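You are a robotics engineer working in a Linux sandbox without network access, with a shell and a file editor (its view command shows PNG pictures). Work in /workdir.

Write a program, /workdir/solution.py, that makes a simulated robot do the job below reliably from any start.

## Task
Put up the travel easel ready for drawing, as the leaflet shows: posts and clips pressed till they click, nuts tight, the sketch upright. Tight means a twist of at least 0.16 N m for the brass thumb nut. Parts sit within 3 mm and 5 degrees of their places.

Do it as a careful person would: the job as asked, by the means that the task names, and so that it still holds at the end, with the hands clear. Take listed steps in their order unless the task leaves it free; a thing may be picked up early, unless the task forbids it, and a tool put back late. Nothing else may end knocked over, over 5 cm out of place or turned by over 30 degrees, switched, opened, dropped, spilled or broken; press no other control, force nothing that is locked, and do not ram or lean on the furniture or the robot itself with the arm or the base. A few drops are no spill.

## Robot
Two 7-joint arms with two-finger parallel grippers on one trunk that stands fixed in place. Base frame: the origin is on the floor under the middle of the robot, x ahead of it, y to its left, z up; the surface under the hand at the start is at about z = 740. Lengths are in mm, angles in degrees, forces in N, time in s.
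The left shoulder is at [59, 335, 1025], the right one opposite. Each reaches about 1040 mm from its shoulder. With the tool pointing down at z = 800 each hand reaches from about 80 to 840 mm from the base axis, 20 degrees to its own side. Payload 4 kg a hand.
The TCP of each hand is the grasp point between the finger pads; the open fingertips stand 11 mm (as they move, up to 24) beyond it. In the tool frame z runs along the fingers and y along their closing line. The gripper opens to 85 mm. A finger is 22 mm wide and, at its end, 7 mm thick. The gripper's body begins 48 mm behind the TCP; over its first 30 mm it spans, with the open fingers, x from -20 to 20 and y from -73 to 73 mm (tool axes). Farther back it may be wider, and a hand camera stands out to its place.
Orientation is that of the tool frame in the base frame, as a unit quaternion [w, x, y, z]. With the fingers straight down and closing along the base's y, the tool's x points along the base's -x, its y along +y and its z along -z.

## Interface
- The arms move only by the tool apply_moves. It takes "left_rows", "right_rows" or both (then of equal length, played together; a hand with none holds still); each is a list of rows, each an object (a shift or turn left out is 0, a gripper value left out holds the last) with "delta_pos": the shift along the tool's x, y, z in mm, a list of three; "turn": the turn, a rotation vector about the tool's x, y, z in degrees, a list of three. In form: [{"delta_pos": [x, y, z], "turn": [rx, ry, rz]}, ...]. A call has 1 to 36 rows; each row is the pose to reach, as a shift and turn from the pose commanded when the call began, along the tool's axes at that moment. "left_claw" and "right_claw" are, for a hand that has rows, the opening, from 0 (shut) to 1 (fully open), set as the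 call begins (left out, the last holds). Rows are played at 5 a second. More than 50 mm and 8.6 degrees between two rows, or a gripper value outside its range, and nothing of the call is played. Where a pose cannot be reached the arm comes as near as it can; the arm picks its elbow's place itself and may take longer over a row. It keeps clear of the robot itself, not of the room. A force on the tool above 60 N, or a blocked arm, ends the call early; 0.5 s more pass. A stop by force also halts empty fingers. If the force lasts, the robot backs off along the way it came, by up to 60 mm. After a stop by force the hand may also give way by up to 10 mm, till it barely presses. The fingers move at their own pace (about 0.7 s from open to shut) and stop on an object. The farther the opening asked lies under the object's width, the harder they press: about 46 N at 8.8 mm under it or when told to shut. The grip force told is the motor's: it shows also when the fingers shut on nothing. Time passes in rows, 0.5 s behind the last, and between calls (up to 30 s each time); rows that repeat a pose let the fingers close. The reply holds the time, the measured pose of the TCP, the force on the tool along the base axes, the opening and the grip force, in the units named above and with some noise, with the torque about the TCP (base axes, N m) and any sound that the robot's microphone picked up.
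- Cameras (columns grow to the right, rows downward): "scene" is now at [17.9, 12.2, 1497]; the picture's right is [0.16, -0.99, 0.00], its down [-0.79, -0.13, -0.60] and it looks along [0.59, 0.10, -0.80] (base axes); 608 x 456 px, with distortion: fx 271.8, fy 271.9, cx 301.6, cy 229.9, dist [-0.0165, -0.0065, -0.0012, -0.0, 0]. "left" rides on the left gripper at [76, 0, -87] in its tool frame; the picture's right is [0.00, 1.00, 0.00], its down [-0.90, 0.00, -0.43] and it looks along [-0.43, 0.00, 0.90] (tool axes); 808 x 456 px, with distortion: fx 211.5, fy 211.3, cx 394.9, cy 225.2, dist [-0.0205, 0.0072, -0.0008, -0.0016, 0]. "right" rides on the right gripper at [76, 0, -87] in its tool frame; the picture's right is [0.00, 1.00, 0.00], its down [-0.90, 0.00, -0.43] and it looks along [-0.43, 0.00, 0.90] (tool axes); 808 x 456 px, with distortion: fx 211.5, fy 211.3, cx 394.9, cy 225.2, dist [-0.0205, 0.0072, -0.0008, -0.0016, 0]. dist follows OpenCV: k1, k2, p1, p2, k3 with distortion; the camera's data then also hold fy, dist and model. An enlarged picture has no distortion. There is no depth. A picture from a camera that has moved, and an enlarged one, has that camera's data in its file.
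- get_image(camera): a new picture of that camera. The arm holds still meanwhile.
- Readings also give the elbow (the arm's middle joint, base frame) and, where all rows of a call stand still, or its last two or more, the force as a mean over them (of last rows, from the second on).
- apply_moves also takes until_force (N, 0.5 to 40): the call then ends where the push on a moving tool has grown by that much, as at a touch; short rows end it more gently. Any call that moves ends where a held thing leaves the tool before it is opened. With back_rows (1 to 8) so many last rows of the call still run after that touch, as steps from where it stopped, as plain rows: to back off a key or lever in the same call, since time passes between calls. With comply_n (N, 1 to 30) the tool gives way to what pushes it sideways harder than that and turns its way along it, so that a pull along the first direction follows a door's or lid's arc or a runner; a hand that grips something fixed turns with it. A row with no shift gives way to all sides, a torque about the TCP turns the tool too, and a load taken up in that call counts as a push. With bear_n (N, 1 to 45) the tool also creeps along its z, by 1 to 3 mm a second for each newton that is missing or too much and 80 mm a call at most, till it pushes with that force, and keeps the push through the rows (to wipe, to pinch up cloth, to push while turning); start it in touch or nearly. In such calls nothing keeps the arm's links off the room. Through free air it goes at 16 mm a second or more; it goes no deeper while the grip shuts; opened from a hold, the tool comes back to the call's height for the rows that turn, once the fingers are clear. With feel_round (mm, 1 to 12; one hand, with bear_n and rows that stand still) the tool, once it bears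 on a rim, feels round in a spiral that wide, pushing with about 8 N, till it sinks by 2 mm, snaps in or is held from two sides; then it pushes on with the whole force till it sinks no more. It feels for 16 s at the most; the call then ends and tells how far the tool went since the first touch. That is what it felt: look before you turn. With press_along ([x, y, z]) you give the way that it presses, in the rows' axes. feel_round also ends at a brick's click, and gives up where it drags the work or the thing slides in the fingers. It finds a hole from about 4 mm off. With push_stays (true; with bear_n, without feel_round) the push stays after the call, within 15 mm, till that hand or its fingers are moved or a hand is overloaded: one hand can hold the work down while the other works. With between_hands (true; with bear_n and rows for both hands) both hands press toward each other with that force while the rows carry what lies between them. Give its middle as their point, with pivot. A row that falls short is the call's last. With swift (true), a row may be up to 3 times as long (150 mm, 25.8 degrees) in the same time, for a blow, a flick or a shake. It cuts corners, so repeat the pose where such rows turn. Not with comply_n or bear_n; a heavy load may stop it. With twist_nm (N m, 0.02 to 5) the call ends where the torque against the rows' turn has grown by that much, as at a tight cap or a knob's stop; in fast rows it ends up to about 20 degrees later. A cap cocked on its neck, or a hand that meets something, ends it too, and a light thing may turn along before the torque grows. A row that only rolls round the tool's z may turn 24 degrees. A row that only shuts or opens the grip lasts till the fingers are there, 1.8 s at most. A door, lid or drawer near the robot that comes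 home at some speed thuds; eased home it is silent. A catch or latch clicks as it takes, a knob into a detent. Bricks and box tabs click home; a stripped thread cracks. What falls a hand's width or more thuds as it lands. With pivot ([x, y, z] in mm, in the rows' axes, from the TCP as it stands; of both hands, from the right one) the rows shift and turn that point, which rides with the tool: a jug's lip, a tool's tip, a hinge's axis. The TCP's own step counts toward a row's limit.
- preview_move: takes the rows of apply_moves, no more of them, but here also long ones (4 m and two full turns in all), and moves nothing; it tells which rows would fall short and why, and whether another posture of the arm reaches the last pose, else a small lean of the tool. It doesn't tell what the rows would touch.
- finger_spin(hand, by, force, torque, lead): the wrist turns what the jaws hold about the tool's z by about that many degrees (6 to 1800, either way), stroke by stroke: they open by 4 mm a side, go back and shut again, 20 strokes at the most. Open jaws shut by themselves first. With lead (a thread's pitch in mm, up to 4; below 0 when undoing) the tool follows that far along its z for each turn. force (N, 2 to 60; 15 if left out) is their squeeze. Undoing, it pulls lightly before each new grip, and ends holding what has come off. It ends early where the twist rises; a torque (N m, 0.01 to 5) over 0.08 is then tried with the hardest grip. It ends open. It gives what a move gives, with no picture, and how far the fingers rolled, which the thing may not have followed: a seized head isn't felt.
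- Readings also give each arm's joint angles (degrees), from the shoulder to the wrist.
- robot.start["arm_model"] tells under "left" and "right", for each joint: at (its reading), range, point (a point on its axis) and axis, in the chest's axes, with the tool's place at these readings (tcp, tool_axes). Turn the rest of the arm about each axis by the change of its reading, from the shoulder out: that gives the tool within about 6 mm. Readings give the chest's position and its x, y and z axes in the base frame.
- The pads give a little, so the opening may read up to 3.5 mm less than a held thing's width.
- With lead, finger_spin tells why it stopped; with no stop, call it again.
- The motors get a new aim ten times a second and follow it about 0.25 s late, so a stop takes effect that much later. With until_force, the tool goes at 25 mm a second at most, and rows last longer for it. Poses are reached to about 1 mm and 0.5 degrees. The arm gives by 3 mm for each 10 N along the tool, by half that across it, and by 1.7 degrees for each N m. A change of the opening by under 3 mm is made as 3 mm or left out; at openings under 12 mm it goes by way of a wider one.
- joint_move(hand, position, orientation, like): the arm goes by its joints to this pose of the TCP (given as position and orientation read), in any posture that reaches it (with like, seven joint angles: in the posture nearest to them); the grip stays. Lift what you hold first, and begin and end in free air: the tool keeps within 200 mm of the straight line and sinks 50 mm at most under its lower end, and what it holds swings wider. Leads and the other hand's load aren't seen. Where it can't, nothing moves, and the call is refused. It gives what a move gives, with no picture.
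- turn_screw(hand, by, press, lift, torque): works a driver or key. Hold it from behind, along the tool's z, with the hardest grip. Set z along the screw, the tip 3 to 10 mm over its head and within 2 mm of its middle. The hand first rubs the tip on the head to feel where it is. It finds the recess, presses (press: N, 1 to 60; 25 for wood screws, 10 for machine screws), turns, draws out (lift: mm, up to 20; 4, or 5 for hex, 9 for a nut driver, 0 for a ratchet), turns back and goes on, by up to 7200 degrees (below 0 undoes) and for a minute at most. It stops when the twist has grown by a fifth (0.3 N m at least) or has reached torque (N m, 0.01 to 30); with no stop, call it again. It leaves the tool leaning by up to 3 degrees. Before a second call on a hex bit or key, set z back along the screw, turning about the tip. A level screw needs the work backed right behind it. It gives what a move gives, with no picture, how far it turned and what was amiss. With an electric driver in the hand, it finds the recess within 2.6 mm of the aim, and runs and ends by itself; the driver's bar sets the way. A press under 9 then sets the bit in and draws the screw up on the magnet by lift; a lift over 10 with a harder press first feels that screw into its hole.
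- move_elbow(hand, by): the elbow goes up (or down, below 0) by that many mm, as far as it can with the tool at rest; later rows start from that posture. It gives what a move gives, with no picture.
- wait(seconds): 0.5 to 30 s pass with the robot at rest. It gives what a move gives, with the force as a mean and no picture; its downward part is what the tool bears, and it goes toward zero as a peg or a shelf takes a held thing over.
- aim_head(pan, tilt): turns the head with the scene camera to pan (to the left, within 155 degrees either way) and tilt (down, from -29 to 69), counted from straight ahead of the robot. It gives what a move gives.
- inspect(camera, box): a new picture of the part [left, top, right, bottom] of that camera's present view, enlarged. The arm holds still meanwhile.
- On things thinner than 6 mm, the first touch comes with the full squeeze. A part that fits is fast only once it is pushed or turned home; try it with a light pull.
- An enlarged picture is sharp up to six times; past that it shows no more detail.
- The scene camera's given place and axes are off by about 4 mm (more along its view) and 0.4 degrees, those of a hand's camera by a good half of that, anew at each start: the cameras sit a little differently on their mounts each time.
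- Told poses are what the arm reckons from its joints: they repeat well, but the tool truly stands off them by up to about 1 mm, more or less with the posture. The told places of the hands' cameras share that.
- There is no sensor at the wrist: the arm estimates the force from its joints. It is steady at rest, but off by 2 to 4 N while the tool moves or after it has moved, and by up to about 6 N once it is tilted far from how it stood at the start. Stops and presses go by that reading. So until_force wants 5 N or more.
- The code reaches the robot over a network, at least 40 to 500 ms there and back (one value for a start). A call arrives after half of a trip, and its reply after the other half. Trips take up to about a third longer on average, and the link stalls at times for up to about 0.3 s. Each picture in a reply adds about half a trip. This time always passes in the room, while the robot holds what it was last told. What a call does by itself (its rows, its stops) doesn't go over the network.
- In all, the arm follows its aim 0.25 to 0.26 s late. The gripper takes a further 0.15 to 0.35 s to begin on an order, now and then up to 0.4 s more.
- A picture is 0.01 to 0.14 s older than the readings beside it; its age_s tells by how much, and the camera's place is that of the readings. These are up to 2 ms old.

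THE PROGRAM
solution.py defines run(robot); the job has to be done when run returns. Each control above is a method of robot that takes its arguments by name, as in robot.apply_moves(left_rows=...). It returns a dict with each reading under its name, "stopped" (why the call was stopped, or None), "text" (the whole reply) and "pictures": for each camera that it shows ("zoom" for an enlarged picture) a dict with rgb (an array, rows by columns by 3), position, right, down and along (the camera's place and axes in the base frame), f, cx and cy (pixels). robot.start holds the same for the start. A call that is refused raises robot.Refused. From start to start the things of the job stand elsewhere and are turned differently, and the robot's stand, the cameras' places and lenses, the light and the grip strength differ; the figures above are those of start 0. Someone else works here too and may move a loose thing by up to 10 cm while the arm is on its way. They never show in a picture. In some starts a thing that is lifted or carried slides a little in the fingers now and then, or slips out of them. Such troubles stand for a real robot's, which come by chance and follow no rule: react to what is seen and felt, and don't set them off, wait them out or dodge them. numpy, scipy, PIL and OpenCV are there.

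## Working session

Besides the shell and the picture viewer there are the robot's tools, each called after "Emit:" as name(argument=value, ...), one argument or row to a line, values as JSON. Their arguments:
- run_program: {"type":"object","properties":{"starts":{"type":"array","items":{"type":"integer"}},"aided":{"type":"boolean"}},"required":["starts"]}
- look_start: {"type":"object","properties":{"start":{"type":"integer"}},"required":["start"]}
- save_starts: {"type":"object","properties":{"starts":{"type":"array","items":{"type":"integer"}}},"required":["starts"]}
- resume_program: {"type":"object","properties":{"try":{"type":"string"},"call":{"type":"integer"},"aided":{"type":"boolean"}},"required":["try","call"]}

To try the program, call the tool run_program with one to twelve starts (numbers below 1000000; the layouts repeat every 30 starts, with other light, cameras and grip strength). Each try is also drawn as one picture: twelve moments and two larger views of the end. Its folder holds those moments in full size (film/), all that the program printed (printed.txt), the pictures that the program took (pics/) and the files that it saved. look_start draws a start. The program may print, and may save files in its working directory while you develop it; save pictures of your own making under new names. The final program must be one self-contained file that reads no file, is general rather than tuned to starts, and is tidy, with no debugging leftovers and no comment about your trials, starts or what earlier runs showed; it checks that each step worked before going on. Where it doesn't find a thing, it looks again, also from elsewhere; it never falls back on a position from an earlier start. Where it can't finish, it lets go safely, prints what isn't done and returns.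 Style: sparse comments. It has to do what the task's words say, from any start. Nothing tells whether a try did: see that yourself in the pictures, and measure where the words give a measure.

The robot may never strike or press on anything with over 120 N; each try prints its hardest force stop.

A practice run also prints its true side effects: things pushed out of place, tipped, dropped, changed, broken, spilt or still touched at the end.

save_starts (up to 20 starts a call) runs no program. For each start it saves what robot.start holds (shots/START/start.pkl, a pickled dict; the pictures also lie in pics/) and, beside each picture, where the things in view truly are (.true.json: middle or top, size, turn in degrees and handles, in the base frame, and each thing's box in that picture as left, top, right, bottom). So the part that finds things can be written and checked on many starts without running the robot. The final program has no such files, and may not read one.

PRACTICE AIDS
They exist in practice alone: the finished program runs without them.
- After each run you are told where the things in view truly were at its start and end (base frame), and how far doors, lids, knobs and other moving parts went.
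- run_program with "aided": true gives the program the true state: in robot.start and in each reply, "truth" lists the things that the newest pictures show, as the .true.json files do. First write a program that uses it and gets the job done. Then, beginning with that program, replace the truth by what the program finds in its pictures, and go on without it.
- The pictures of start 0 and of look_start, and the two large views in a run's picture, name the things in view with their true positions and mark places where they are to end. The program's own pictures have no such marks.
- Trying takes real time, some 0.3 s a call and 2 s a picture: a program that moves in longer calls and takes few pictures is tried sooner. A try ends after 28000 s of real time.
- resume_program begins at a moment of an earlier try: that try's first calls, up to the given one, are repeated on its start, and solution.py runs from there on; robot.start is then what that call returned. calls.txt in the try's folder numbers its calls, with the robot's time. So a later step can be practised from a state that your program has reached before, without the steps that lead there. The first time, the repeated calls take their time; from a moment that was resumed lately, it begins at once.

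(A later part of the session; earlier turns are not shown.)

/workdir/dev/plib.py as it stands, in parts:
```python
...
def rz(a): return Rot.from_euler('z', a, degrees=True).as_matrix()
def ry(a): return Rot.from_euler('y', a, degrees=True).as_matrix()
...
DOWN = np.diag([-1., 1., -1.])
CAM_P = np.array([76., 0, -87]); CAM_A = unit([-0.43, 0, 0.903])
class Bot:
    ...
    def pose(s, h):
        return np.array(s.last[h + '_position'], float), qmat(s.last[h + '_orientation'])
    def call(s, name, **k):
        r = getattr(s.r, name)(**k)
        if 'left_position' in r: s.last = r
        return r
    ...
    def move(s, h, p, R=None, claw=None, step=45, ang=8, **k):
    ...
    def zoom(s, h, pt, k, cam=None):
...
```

View /tmp/a.png

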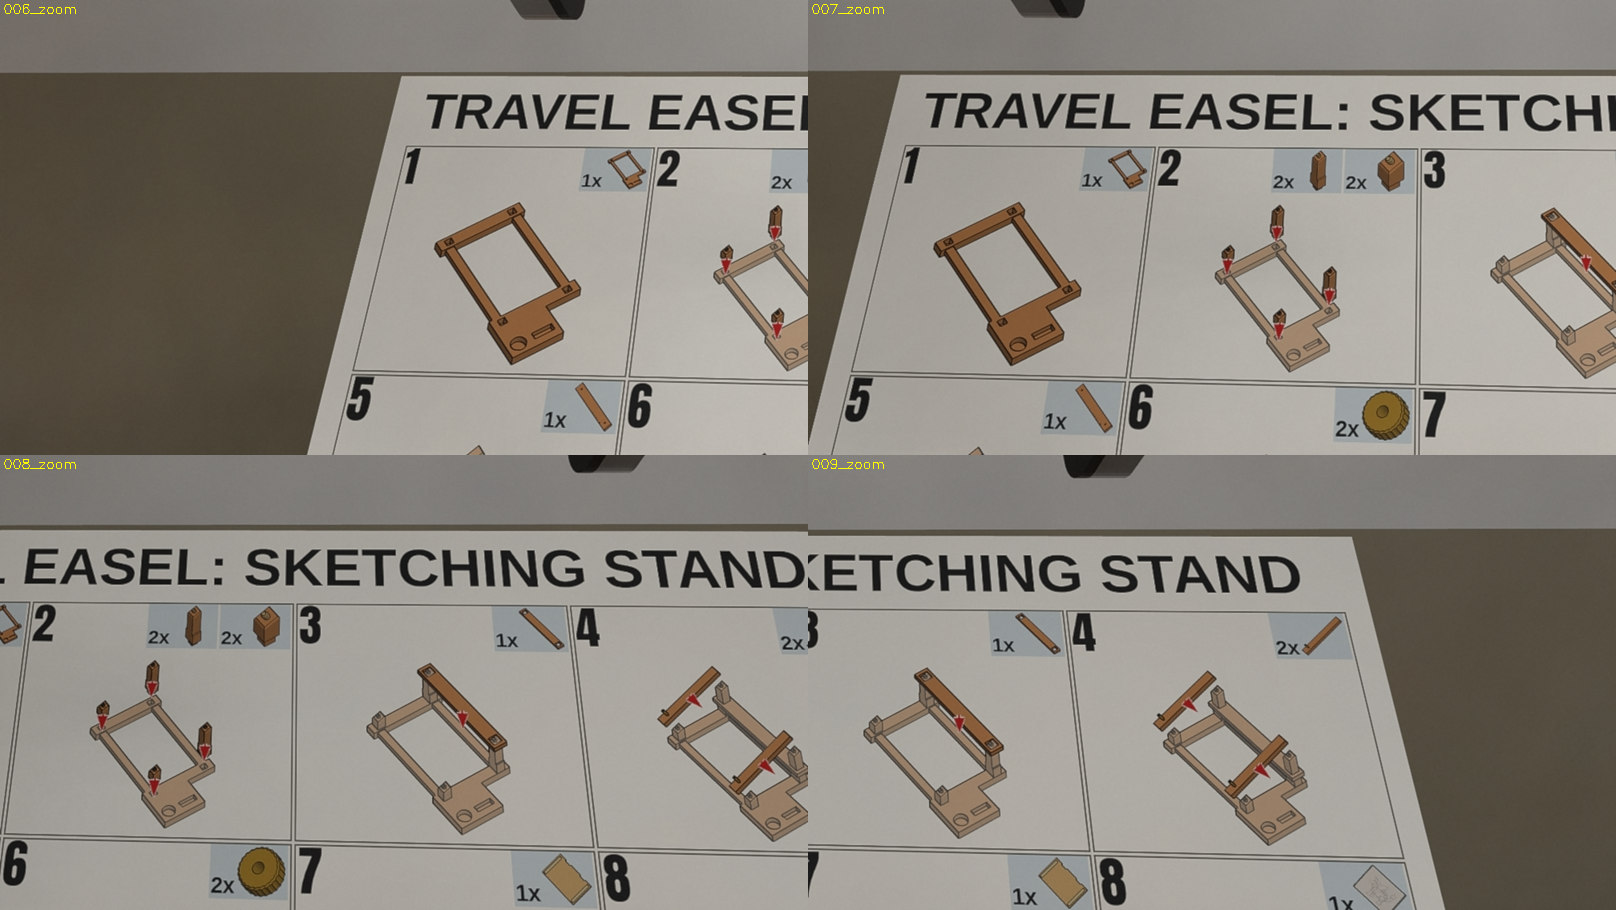

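View /tmp/b.png

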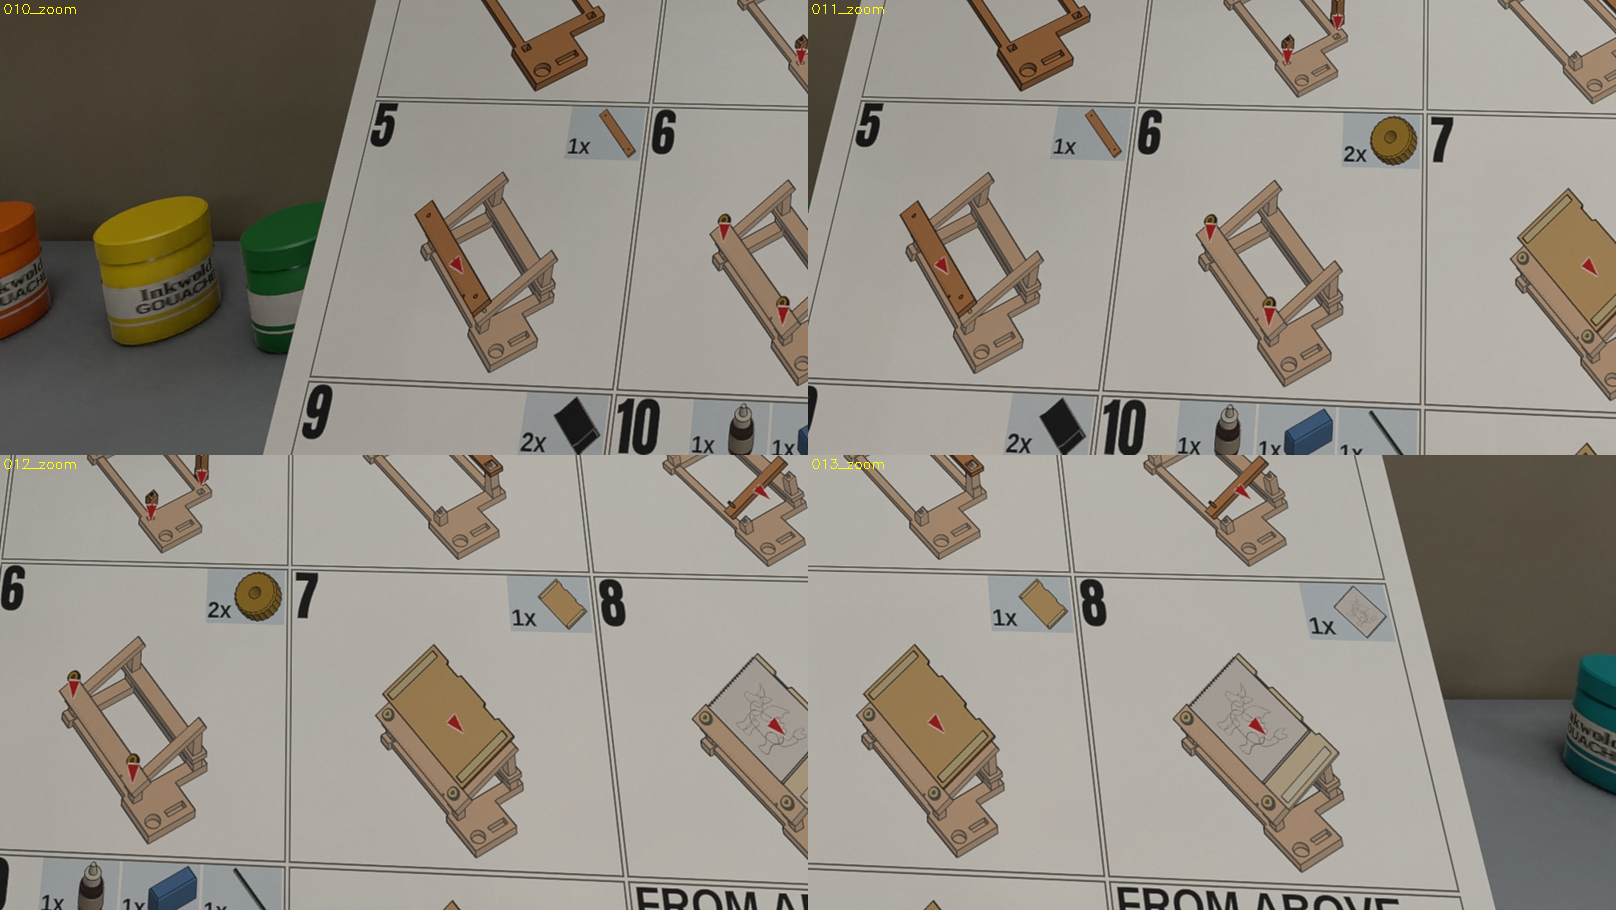

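View /tmp/c.png

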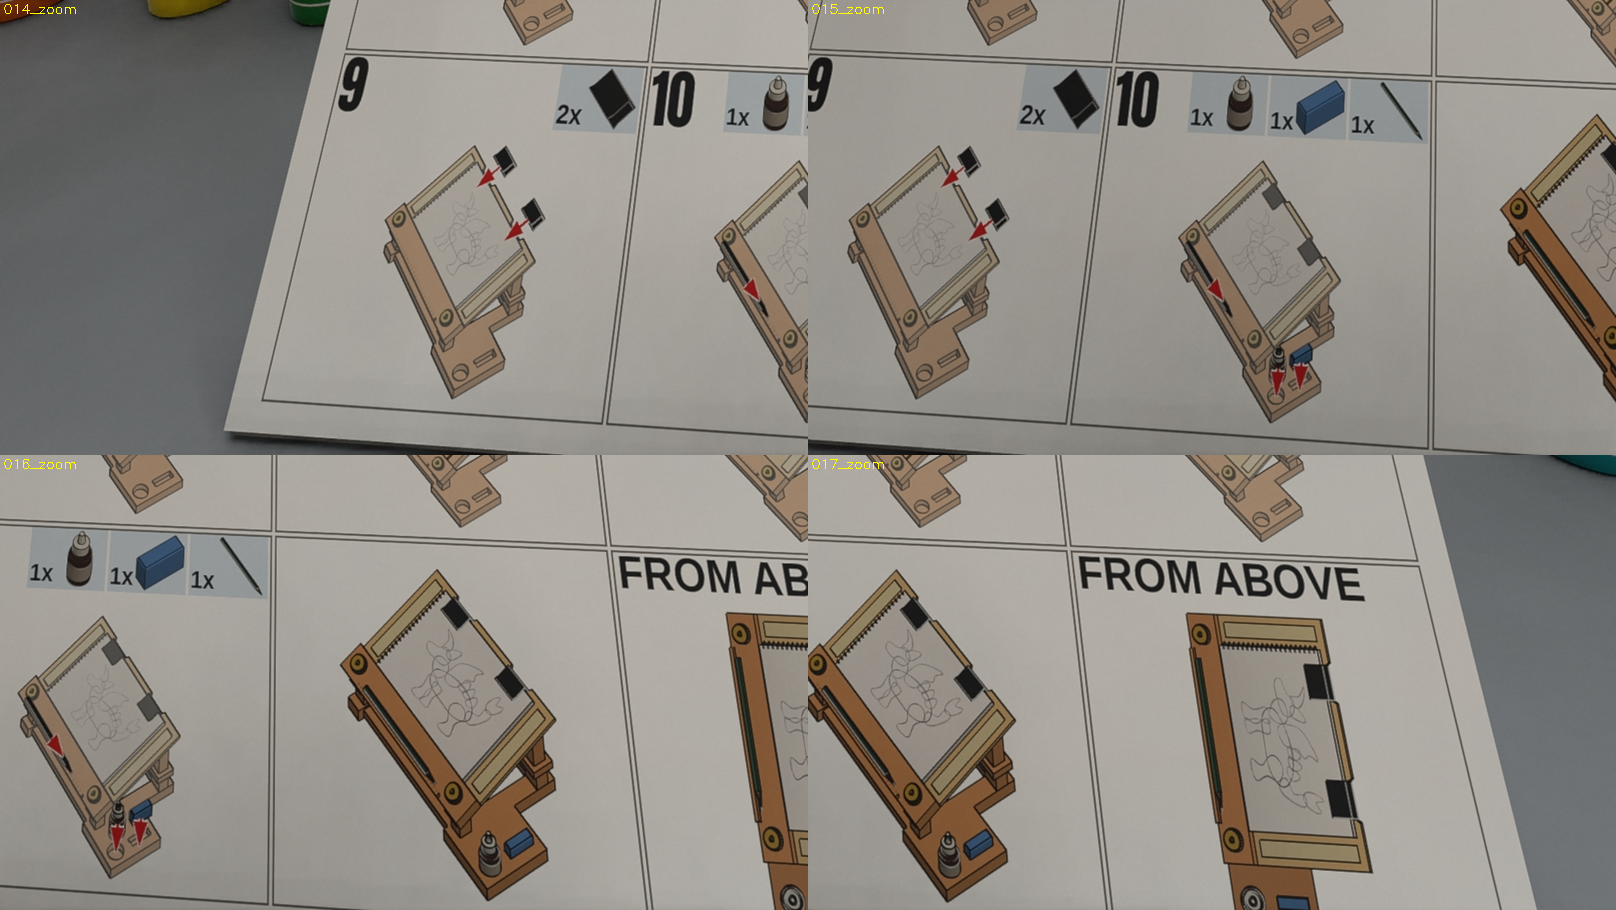

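```bash
cd /workdir; python3 - <<'EOF'
import json, collections
D=collections.defaultdict(list)
for s in range(30):
    things={}
    for c in ('scene','left','right'):
        for t in json.load(open(f'shots/{s}/pics/000_{c}.true.json'))['things']:
            things[(t['name'],tuple(t['centre']))]=t
    for t in things.values(): D[t['name']].append((s,t))
for n,L in D.items():
    print(n,len(L), set(tuple(t['size']) for s,t in L), set(t['tilt'] for s,t in L), set(tuple(t['foot_top_z']) for s,t in L))
    print('  ', ' '.join(f"{s}:({t['centre'][0]:.0f},{t['centre'][1]:.0f},{t['yaw']:.0f})" for s,t in L))
EOF
```

```text
travel easel base 30 {(328.0, 180.0, 22.0)} {0} {(740.0, 762.0)}
   0:(603,119,-97) 1:(650,108,-83) 2:(562,-50,-90) 3:(563,67,-88) 4:(421,-29,-93) 5:(461,125,-90) 6:(472,44,-96) 7:(521,-5,-88) 8:(464,109,-90) 9:(564,-39,-80) 10:(575,58,-98) 11:(552,45,-89) 12:(558,123,-89) 13:(504,-3,-98) 14:(469,147,-89) 15:(420,159,-90) 16:(610,50,-87) 17:(572,112,-95) 18:(570,-41,-90) 19:(478,-28,-90) 20:(605,72,-77) 21:(512,-2,-91) 22:(422,62,-94) 23:(462,106,-88) 24:(420,9,-90) 25:(415,103,-88) 26:(412,-5,-90) 27:(521,166,-88) 28:(600,158,-95) 29:(489,14,-101)
easel cross rail 30 {(266.0, 34.0, 12.0)} {0} {(740.0, 752.0)}
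   0:(567,327,-1) 1:(629,322,0) 2:(575,169,-3) 3:(584,269,1) 4:(361,178,-2) 5:(435,341,4) 6:(465,262,-2) 7:(513,221,7) 8:(498,318,2) 9:(520,175,0) 10:(520,275,0) 11:(480,272,2) 12:(533,341,7) 13:(510,224,7) 14:(417,361,-173) 15:(451,396,6) 16:(561,267,0) 17:(547,327,-2) 18:(543,170,-6) 19:(488,171,0) 20:(364,197,-95) 21:(588,210,-4) 22:(386,279,-2) 23:(471,327,0) 24:(450,226,6) 25:(401,342,5) 26:(538,104,90) 27:(536,366,0) 28:(612,374,2) 29:(470,225,0)
sloping easel arm 60 {(20.0, 188.0, 44.0)} {0} {(740.0, 784.0)}
   0:(392,-270,171) 0:(564,-154,-91) 1:(654,-96,-91) 1:(615,-354,-157) 2:(800,-401,-168) 2:(506,-272,88) 3:(379,116,1) 3:(595,-212,-90) 4:(402,-244,-81) 4:(428,-302,-90) 5:(425,-347,102) 5:(464,-161,-91) 6:(381,-469,-76) 6:(512,-179,-92) 7:(540,-209,-90) 7:(530,-253,-88) 8:(500,-103,-96) 8:(478,-152,-90) 9:(528,-250,-90) 9:(477,-483,-110) 10:(472,-155,-83) 10:(528,-202,-90) 11:(373,113,3) 11:(559,-181,-94) 12:(585,-97,-87) 12:(578,-141,-87) 13:(270,-74,-180) 13:(478,-252,-90) 14:(265,-50,178) 14:(429,-105,-90) 15:(547,75,-1) 15:(255,-55,-32) 16:(578,-150,-90) 16:(534,-197,-92) 17:(591,-98,-86) 17:(404,-373,24) 18:(540,-254,-97) 18:(578,-302,-90) 19:(395,-230,-85) 19:(502,-338,-100) 20:(583,-139,-90) 20:(431,-366,15) 21:(540,-198,-90) 21:(542,-252,-89) 22:(357,-149,-89) 22:(419,-203,-91) 23:(338,-260,-178) 23:(450,-130,84) 24:(401,-194,-87) 24:(447,-248,-90) 25:(241,-169,-16) 25:(399,-146,-91) 26:(417,-198,-90) 26:(361,-240,-92) 27:(329,-58,178) 27:(537,-100,-93) 28:(535,-46,-89) 28:(629,-103,-95) 29:(509,-191,-89) 29:(647,-260,-85)
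easel ledge 30 {(280.0, 42.0, 25.0)} {0} {(740.0, 765.0)}
   0:(553,392,3) 1:(714,399,-5) 2:(584,240,2) 3:(589,361,-11) 4:(412,246,-3) 5:(528,433,7) 6:(469,332,0) 7:(543,293,-1) 8:(426,380,0) 9:(610,235,1) 10:(566,334,0) 11:(515,338,2) 12:(616,415,1) 13:(463,312,1) 14:(497,448,-2) 15:(331,467,-179) 16:(496,339,2) 17:(582,417,8) 18:(566,249,0) 19:(491,252,3) 20:(637,337,9) 21:(508,306,6) 22:(371,348,-1) 23:(524,397,-1) 24:(428,294,0) 25:(376,424,1) 26:(362,263,0) 27:(526,445,2) 28:(523,436,-180) 29:(445,301,9)
notched plywood board 30 {(280.0, 14.0, 157.0)} {0} {(746.0, 903.0)}
   0:(518,534,-6) 1:(597,537,-8) 2:(593,368,7) 3:(681,506,-2) 4:(455,390,18) 5:(420,573,7) 6:(429,473,14) 7:(504,461,-22) 8:(512,541,-11) 9:(470,402,5) 10:(467,495,11) 11:(483,505,28) 12:(675,562,-15) 13:(412,455,-5) 14:(547,578,7) 15:(456,613,11) 16:(531,504,-22) 17:(654,554,5) 18:(647,372,-7) 19:(451,374,0) 20:(584,513,5) 21:(610,464,-9) 22:(481,484,11) 23:(569,522,-9) 24:(515,430,-20) 25:(405,559,-4) 26:(521,438,17) 27:(549,594,-23) 28:(616,580,-19) 29:(503,468,-20)
spiral drawing pad 30 {(212.0, 9.0, 148.0)} {0} {(746.0, 894.0)}
   0:(512,480,-6) 1:(588,483,-8) 2:(598,315,7) 3:(678,452,-2) 4:(471,338,18) 5:(425,519,7) 6:(441,420,14) 7:(482,411,-22) 8:(501,488,-11) 9:(474,348,5) 10:(476,442,11) 11:(507,456,28) 12:(660,510,-15) 13:(407,401,-5) 14:(553,524,7) 15:(465,560,11) 16:(510,455,-22) 17:(658,501,5) 18:(639,319,-7) 19:(450,320,0) 20:(588,459,5) 21:(601,411,-9) 22:(490,431,11) 23:(560,469,-9) 24:(496,379,-20) 25:(400,505,-4) 26:(536,386,17) 27:(527,544,-23) 28:(597,530,-19) 29:(483,418,-20)
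green drafting pencil 30 {(172.0, 8.0, 7.0)} {0} {(752.0, 759.0)}
   0:(439,185,-84) 1:(495,162,-104) 2:(437,-5,-89) 3:(434,35,-93) 4:(269,52,-100) 5:(331,168,-93) 6:(300,80,-96) 7:(346,-18,-100) 8:(319,4,-89) 9:(361,-12,-125) 10:(374,155,-79) 11:(425,29,-89) 12:(427,136,-91) 13:(338,60,-87) 14:(321,187,-103) 15:(252,209,-67) 16:(447,54,-70) 17:(430,203,-99) 18:(405,-29,-92) 19:(310,34,-70) 20:(445,119,-84) 21:(382,10,-89) 22:(256,57,-98) 23:(325,123,-92) 24:(266,41,-104) 25:(270,149,-92) 26:(269,58,-109) 27:(336,142,-98) 28:(430,202,-85) 29:(312,-1,-80)
blue gum eraser 30 {(40.0, 14.0, 26.0)} {0} {(740.0, 766.0)}
   0:(705,-315,-159) 1:(441,-288,-151) 2:(388,-38,99) 3:(431,-117,64) 4:(254,-240,159) 5:(344,-129,88) 6:(314,-248,88) 7:(381,-246,134) 8:(308,-231,112) 9:(332,-436,-91) 10:(713,-340,79) 11:(541,-378,105) 12:(366,-84,31) 13:(293,-328,-148) 14:(615,65,23) 15:(352,-59,26) 16:(390,77,-94) 17:(431,-43,162) 18:(389,-311,91) 19:(343,-407,-66) 20:(506,-377,86) 21:(369,-371,73) 22:(226,-195,102) 23:(286,-98,71) 24:(505,-467,95) 25:(664,-60,-99) 26:(278,-114,21) 27:(664,69,-106) 28:(740,-293,150) 29:(716,-331,155)
sealed sepia bottle 30 {(29.0, 29.0, 72.0)} {0} {(740.0, 812.0)}
   0:(493,-360,12) 1:(448,-159,-24) 2:(530,-461,164) 3:(715,-10,-14) 4:(267,-308,-114) 5:(622,134,129) 6:(680,-232,-153) 7:(708,-420,12) 8:(526,-268,-69) 9:(330,-313,-106) 10:(335,-218,140) 11:(701,-55,-91) 12:(492,-299,-162) 13:(676,-402,-153) 14:(374,-325,117) 15:(660,-222,53) 16:(713,-322,-168) 17:(708,-335,-29) 18:(612,-513,-59) 19:(625,-85,58) 20:(780,-335,-164) 21:(737,-297,-124) 22:(597,-214,-172) 23:(702,-186,3) 24:(418,-470,7) 25:(484,-304,89) 26:(529,-457,61) 27:(720,-300,140) 28:(791,-229,42) 29:(564,-434,167)
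short easel post 60 {(20.0, 20.0, 56.0)} {90} {(740.0, 760.0)}
   0:(507,-276,178) 0:(437,12,104) 1:(428,-8,-45) 1:(503,-298,-118) 2:(426,-390,6) 2:(699,-167,67) 3:(707,-333,-4) 3:(651,-410,-69) 4:(592,-248,-51) 4:(518,-485,122) 5:(274,56,113) 5:(531,-93,-90) 6:(608,-368,-101) 6:(624,-92,-137) 7:(785,-236,175) 7:(654,-108,-143) 8:(627,-341,88) 8:(602,-41,30) 9:(417,-288,116) 9:(647,-311,173) 10:(595,-331,-150) 10:(393,-268,12) 11:(823,-130,-70) 11:(780,-182,-73) 12:(574,-340,-159) 12:(707,67,51) 13:(635,-238,44) 13:(406,-420,112) 14:(302,-249,14) 14:(619,141,-95) 15:(415,-87,109) 15:(572,-251,-155) 16:(623,-428,-169) 16:(424,-101,37) 17:(655,-156,36) 17:(721,60,12) 18:(376,-248,-158) 18:(661,-435,35) 19:(731,-311,-43) 19:(718,-382,18) 20:(709,-182,22) 20:(712,-447,-132) 21:(673,-33,71) 21:(341,-296,57) 22:(501,-325,27) 22:(350,-348,-9) 23:(686,-269,-116) 23:(585,185,-91) 24:(253,-85,-18) 24:(577,-87,-97) 25:(522,-92,24) 25:(579,-192,-112) 26:(555,-197,-20) 26:(248,-394,-93) 27:(390,-121,-79) 27:(564,-324,155) 28:(391,-104,-99) 28:(431,63,177) 29:(333,-422,-12) 29:(491,-241,-145)
tall easel post 60 {(26.0, 20.0, 120.0)} {0} {(744.0, 864.0)}
   0:(556,-215,0) 0:(604,-215,-90) 1:(608,-179,-14) 1:(654,-191,-104) 2:(548,-370,-1) 2:(596,-370,-91) 3:(521,-262,0) 3:(569,-262,-90) 4:(393,-364,3) 4:(441,-362,-87) 5:(499,-211,-1) 5:(547,-212,-91) 6:(461,-270,-5) 6:(509,-275,-95) 7:(506,-336,1) 7:(554,-336,-89) 8:(510,-207,4) 8:(558,-204,-86) 9:(506,-365,0) 9:(554,-365,-90) 10:(517,-256,-1) 10:(565,-257,-91) 11:(534,-275,-5) 11:(582,-279,-95) 12:(580,-211,-4) 12:(628,-215,-94) 13:(458,-306,2) 13:(506,-305,-88) 14:(479,-171,-13) 14:(525,-182,-103) 15:(390,-185,-3) 15:(438,-188,-93) 16:(553,-253,-3) 16:(601,-255,-93) 17:(555,-229,4) 17:(603,-225,-86) 18:(558,-351,0) 18:(606,-351,-90)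 19:(465,-412,-1) 19:(513,-412,-91) 20:(556,-265,0) 20:(604,-265,-90) 21:(504,-305,2) 21:(551,-304,-88) 22:(439,-257,-4) 22:(487,-260,-94) 23:(446,-233,-23) 23:(490,-252,-113) 24:(431,-344,12) 24:(478,-334,-78) 25:(384,-224,6) 25:(432,-218,-84) 26:(405,-296,0) 26:(453,-296,-90) 27:(497,-179,10) 27:(544,-171,-80) 28:(560,-176,-4) 28:(607,-179,-94) 29:(500,-338,-10) 29:(547,-346,-100)
brass thumb nut 60 {(24.0, 24.0, 13.0)} {0} {(740.0, 753.0)}
   0:(430,-136,179) 0:(449,-60,-145) 1:(497,-69,-153) 1:(426,-85,-165) 2:(730,-248,-50) 2:(415,-483,-32) 3:(383,-271,165) 3:(621,-164,117) 4:(237,-121,118) 4:(341,-487,147) 5:(635,-140,-81) 5:(476,-268,95) 6:(331,-57,-127) 6:(261,-57,59) 7:(391,-404,-95) 7:(557,-433,54) 8:(368,-309,-159) 8:(282,-134,-41) 9:(302,-117,-142) 9:(376,-247,-105) 10:(698,-174,-13) 10:(328,-330,-77) 11:(634,-345,-154) 11:(693,117,56) 12:(401,-220,28) 12:(424,-116,-71) 13:(326,-146,128) 13:(295,-243,111) 14:(431,-352,-135) 14:(449,-61,66) 15:(238,72,-13) 15:(536,-77,158) 16:(433,211,23) 16:(406,-182,-113) 17:(419,-222,62) 17:(490,-415,59) 18:(410,-181,-101) 18:(578,-442,-45) 19:(291,-379,2) 19:(289,-170,-93) 20:(368,21,123) 20:(601,-181,-147) 21:(346,-188,138) 21:(322,37,-9) 22:(320,-250,-82) 22:(589,-116,104) 23:(591,0,40) 23:(286,237,161) 24:(576,48,-171) 24:(563,-172,-63) 25:(220,87,111) 25:(551,48,-162) 26:(275,-180,129) 26:(223,-264,-10) 27:(628,-46,105) 27:(344,343,19) 28:(376,-310,-97) 28:(557,-242,155) 29:(392,-331,172) 29:(516,-492,-38)
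```

```bash
cd /workdir; python3 - <<'EOF'
import cv2, numpy as np, pickle
for part in range(2):
    ims=[]
    for s in range(part*15, part*15+15):
        d=pickle.load(open(f'shots/{s}/start.pkl','rb'))
        p=d['pictures']['scene']
        # top-down warp
        ys,xs=np.meshgrid(np.linspace(780,-600,552),np.linspace(1050,150,360))
        P=np.stack([xs,ys,np.full_like(xs,745)],-1)-p['position']
        z=P@p['along'];a=P@p['right']/z;b=P@p['down']/z
        r2=a*a+b*b;k=1+p['dist'][0]*r2+p['dist'][1]*r2*r2
        im=cv2.remap(p['rgb'][...,::-1].copy(),(p['cx']+p['f']*a*k).astype('f4'),(p['cy']+p['f']*b*k).astype('f4'),cv2.INTER_LINEAR)
        cv2.putText(im,str(s),(5,20),0,0.7,(0,255,255),2)
        ims.append(im)
    cv2.imwrite(f'/tmp/lay{part}.png',np.vstack([np.hstack(ims[i*3:i*3+3]) for i in range(5)]))
EOF
```

```text
(no output)
```

View /tmp/lay0.png

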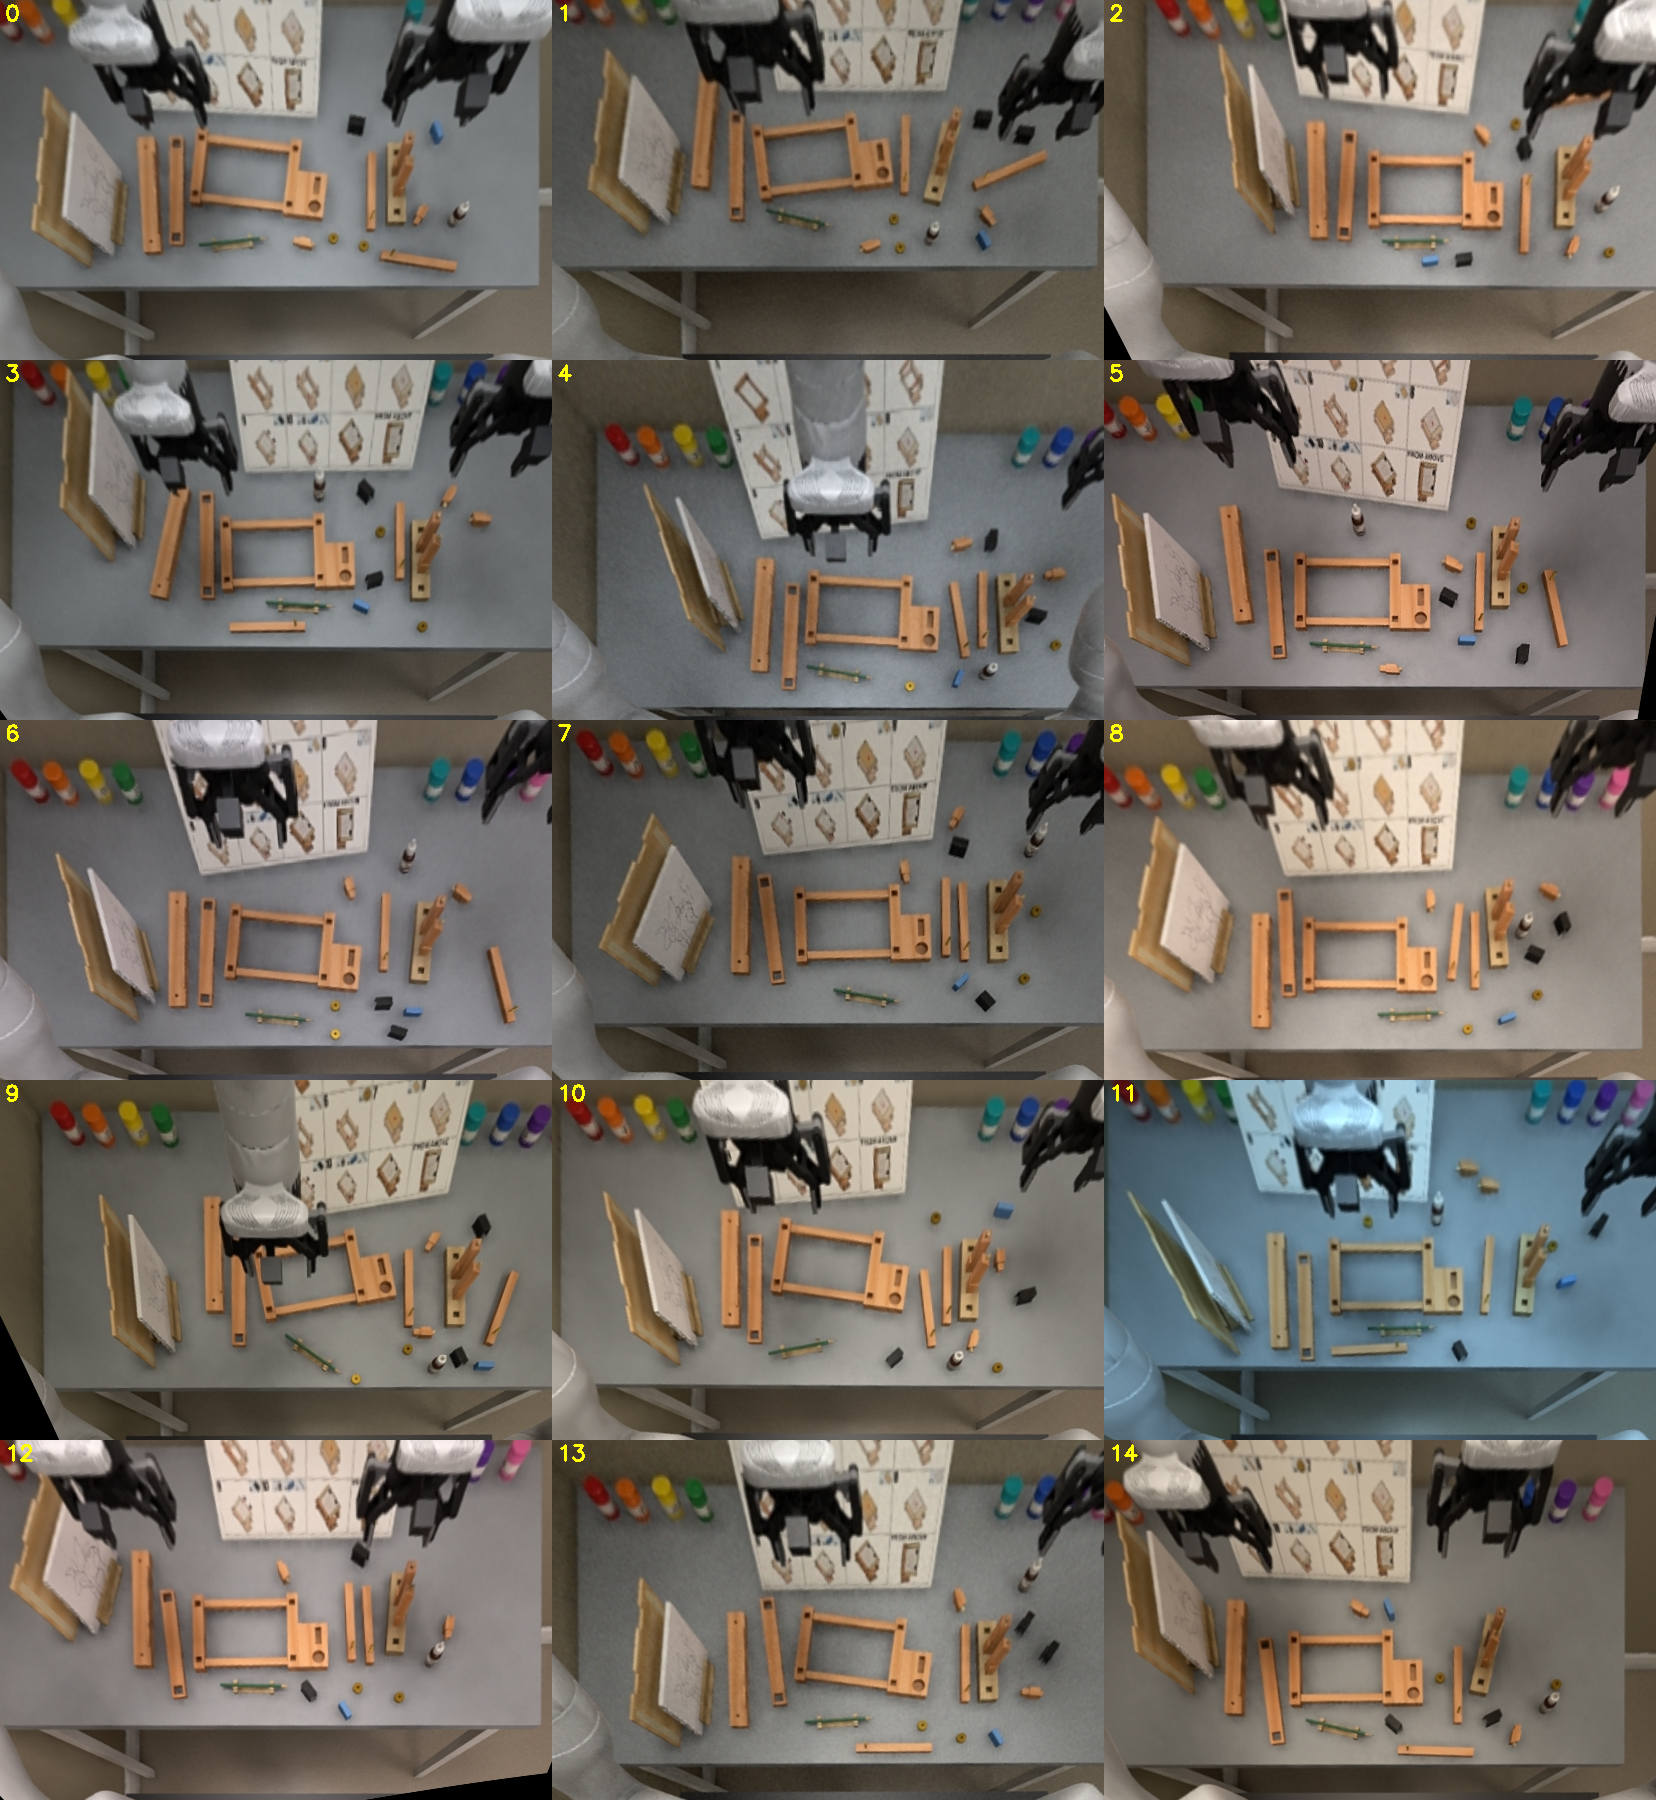

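View /tmp/lay1.png

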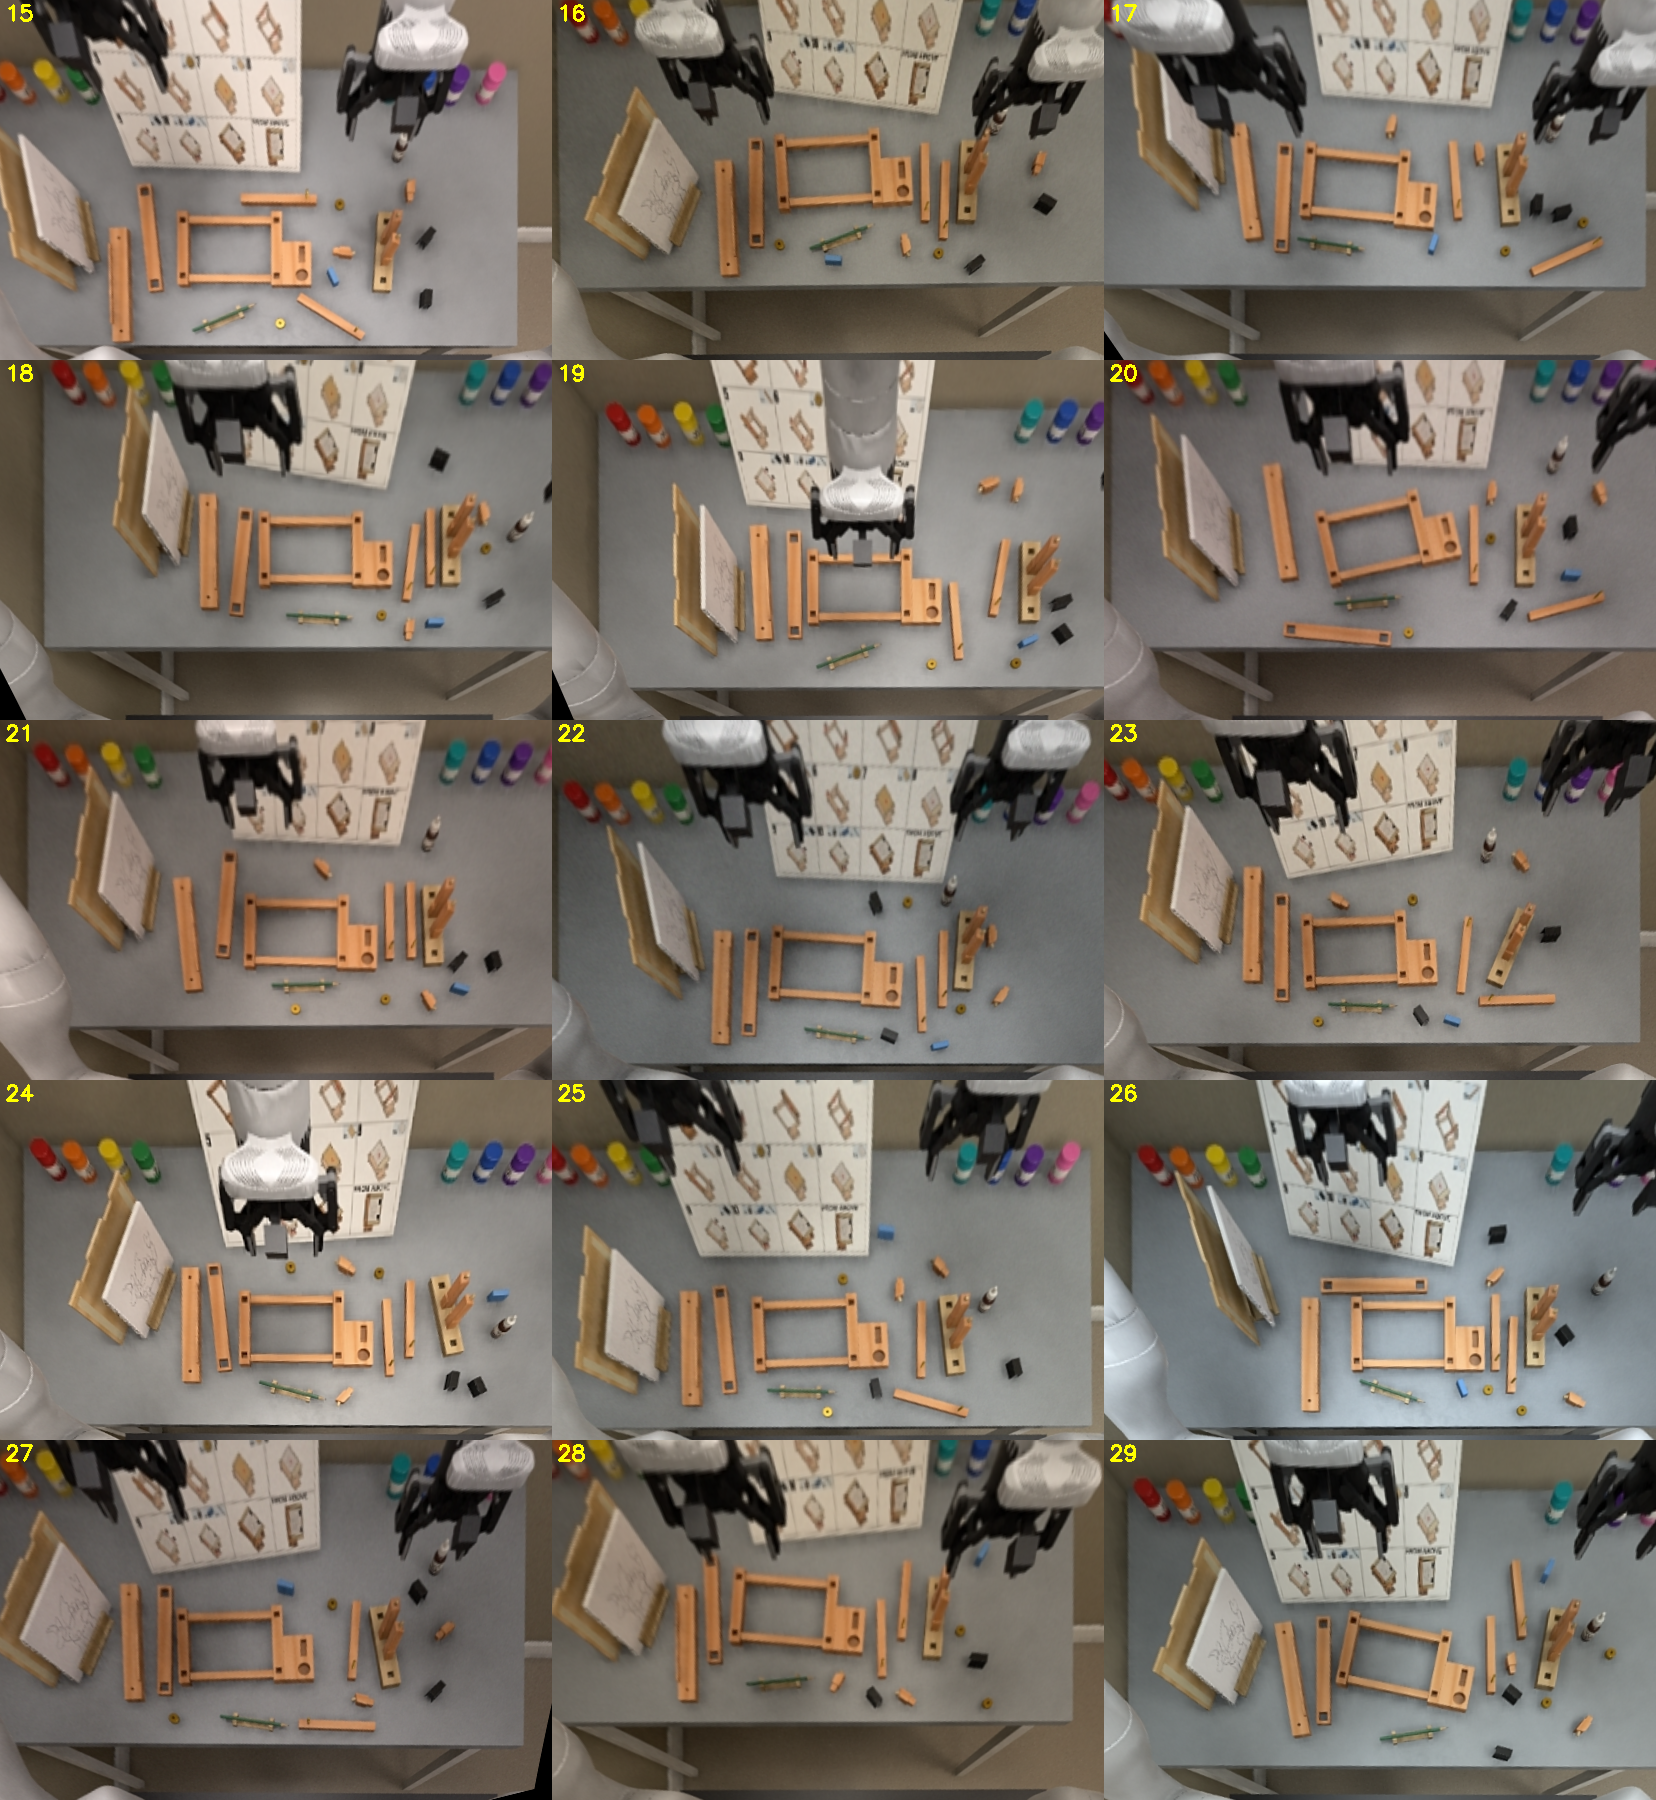

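```bash
cd /workdir/dev; cat >> plib.py <<'EOF'

def view_pose(pt, az, lean, dist):
    """camera looks at pt; heading az, tool leaning forward by lean"""
    R = rz(az) @ ry(-lean) @ DOWN
    c = np.asarray(pt, float) - R @ CAM_A * dist
    return c - R @ CAM_P, R
EOF
cat > p2.py <<'EOF'
def run(robot):
    b = Bot(robot)
    def shot(h, name, pt, az, lean, dist, k, up=1010):
        p, R = view_pose(pt, az, lean, dist)
        p0, R0 = b.pose(h)
        b.move(h, [p0[0], p0[1], max(up, p0[2])], R0)
        b.move(h, [p[0], p[1], max(up, p[2])], R)
        b.move(h, p, R)
        b.call('wait', seconds=0.5)
        b.zoom(h, pt, k)
        print(name, az, lean, np.round(p))
    b.move('left', [400, 560, 1150], DOWN)
    shot('right', 'short', [437, 12, 750], 0, -25, 200, 6)
    shot('right', 'short', [437, 12, 750], 0, 25, 200, 6)
    shot('right', 'short2', [507, -276, 750], 0, -25, 260, 6)
    shot('right', 'nut', [449, -60, 746], 0, 20, 200, 6)
    shot('right', 'tall', [580, -215, 810], 0, 25, 280, 3)
    shot('right', 'tall', [580, -215, 810], 70, 35, 250, 3)
    shot('right', 'tall', [580, -215, 860], 70, 35, 220, 6)
    shot('right', 'tall', [580, -215, 860], 0, -25, 220, 6)
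    shot('right', 'arm', [392, -270, 755], 0, 30, 220, 4)
    shot('right', 'arm', [392, -270, 755], 0, -25, 220, 4)
    shot('right', 'clip', [735, -110, 750], 0, 20, 220, 6)
    shot('right', 'clip', [735, -110, 750], 60, 20, 220, 6)
    shot('right', 'clip', [735, -110, 750], 0, -25, 220, 6)
    shot('right', 'bottle', [493, -360, 776], 0, 30, 220, 5)
    shot('right', 'eraser', [705, -315, 753], 0, 0, 280, 6)
    b.move('right', [400, -400, 1100], DOWN)
    shot('left', 'pencil', [439, 185, 756], 0, 20, 220, 4)
    shot('left', 'base', [603, 119, 760], 0, -25, 260, 2.2)
    shot('left', 'ledge', [553, 360, 752], 80, -25, 300, 3)
    shot('left', 'ledge', [430, 385, 752], 0, 30, 220, 6)
    shot('left', 'rack', [518, 500, 820], 84, 30, 300, 2)
    shot('left', 'rack', [400, 520, 820], -6, 30, 300, 2.4)
    shot('left', 'rack', [518, 510, 900], 84, -25, 250, 2.4)
EOF
cat plib.py p2.py > ../solution.py
```

```text
(no output)
```

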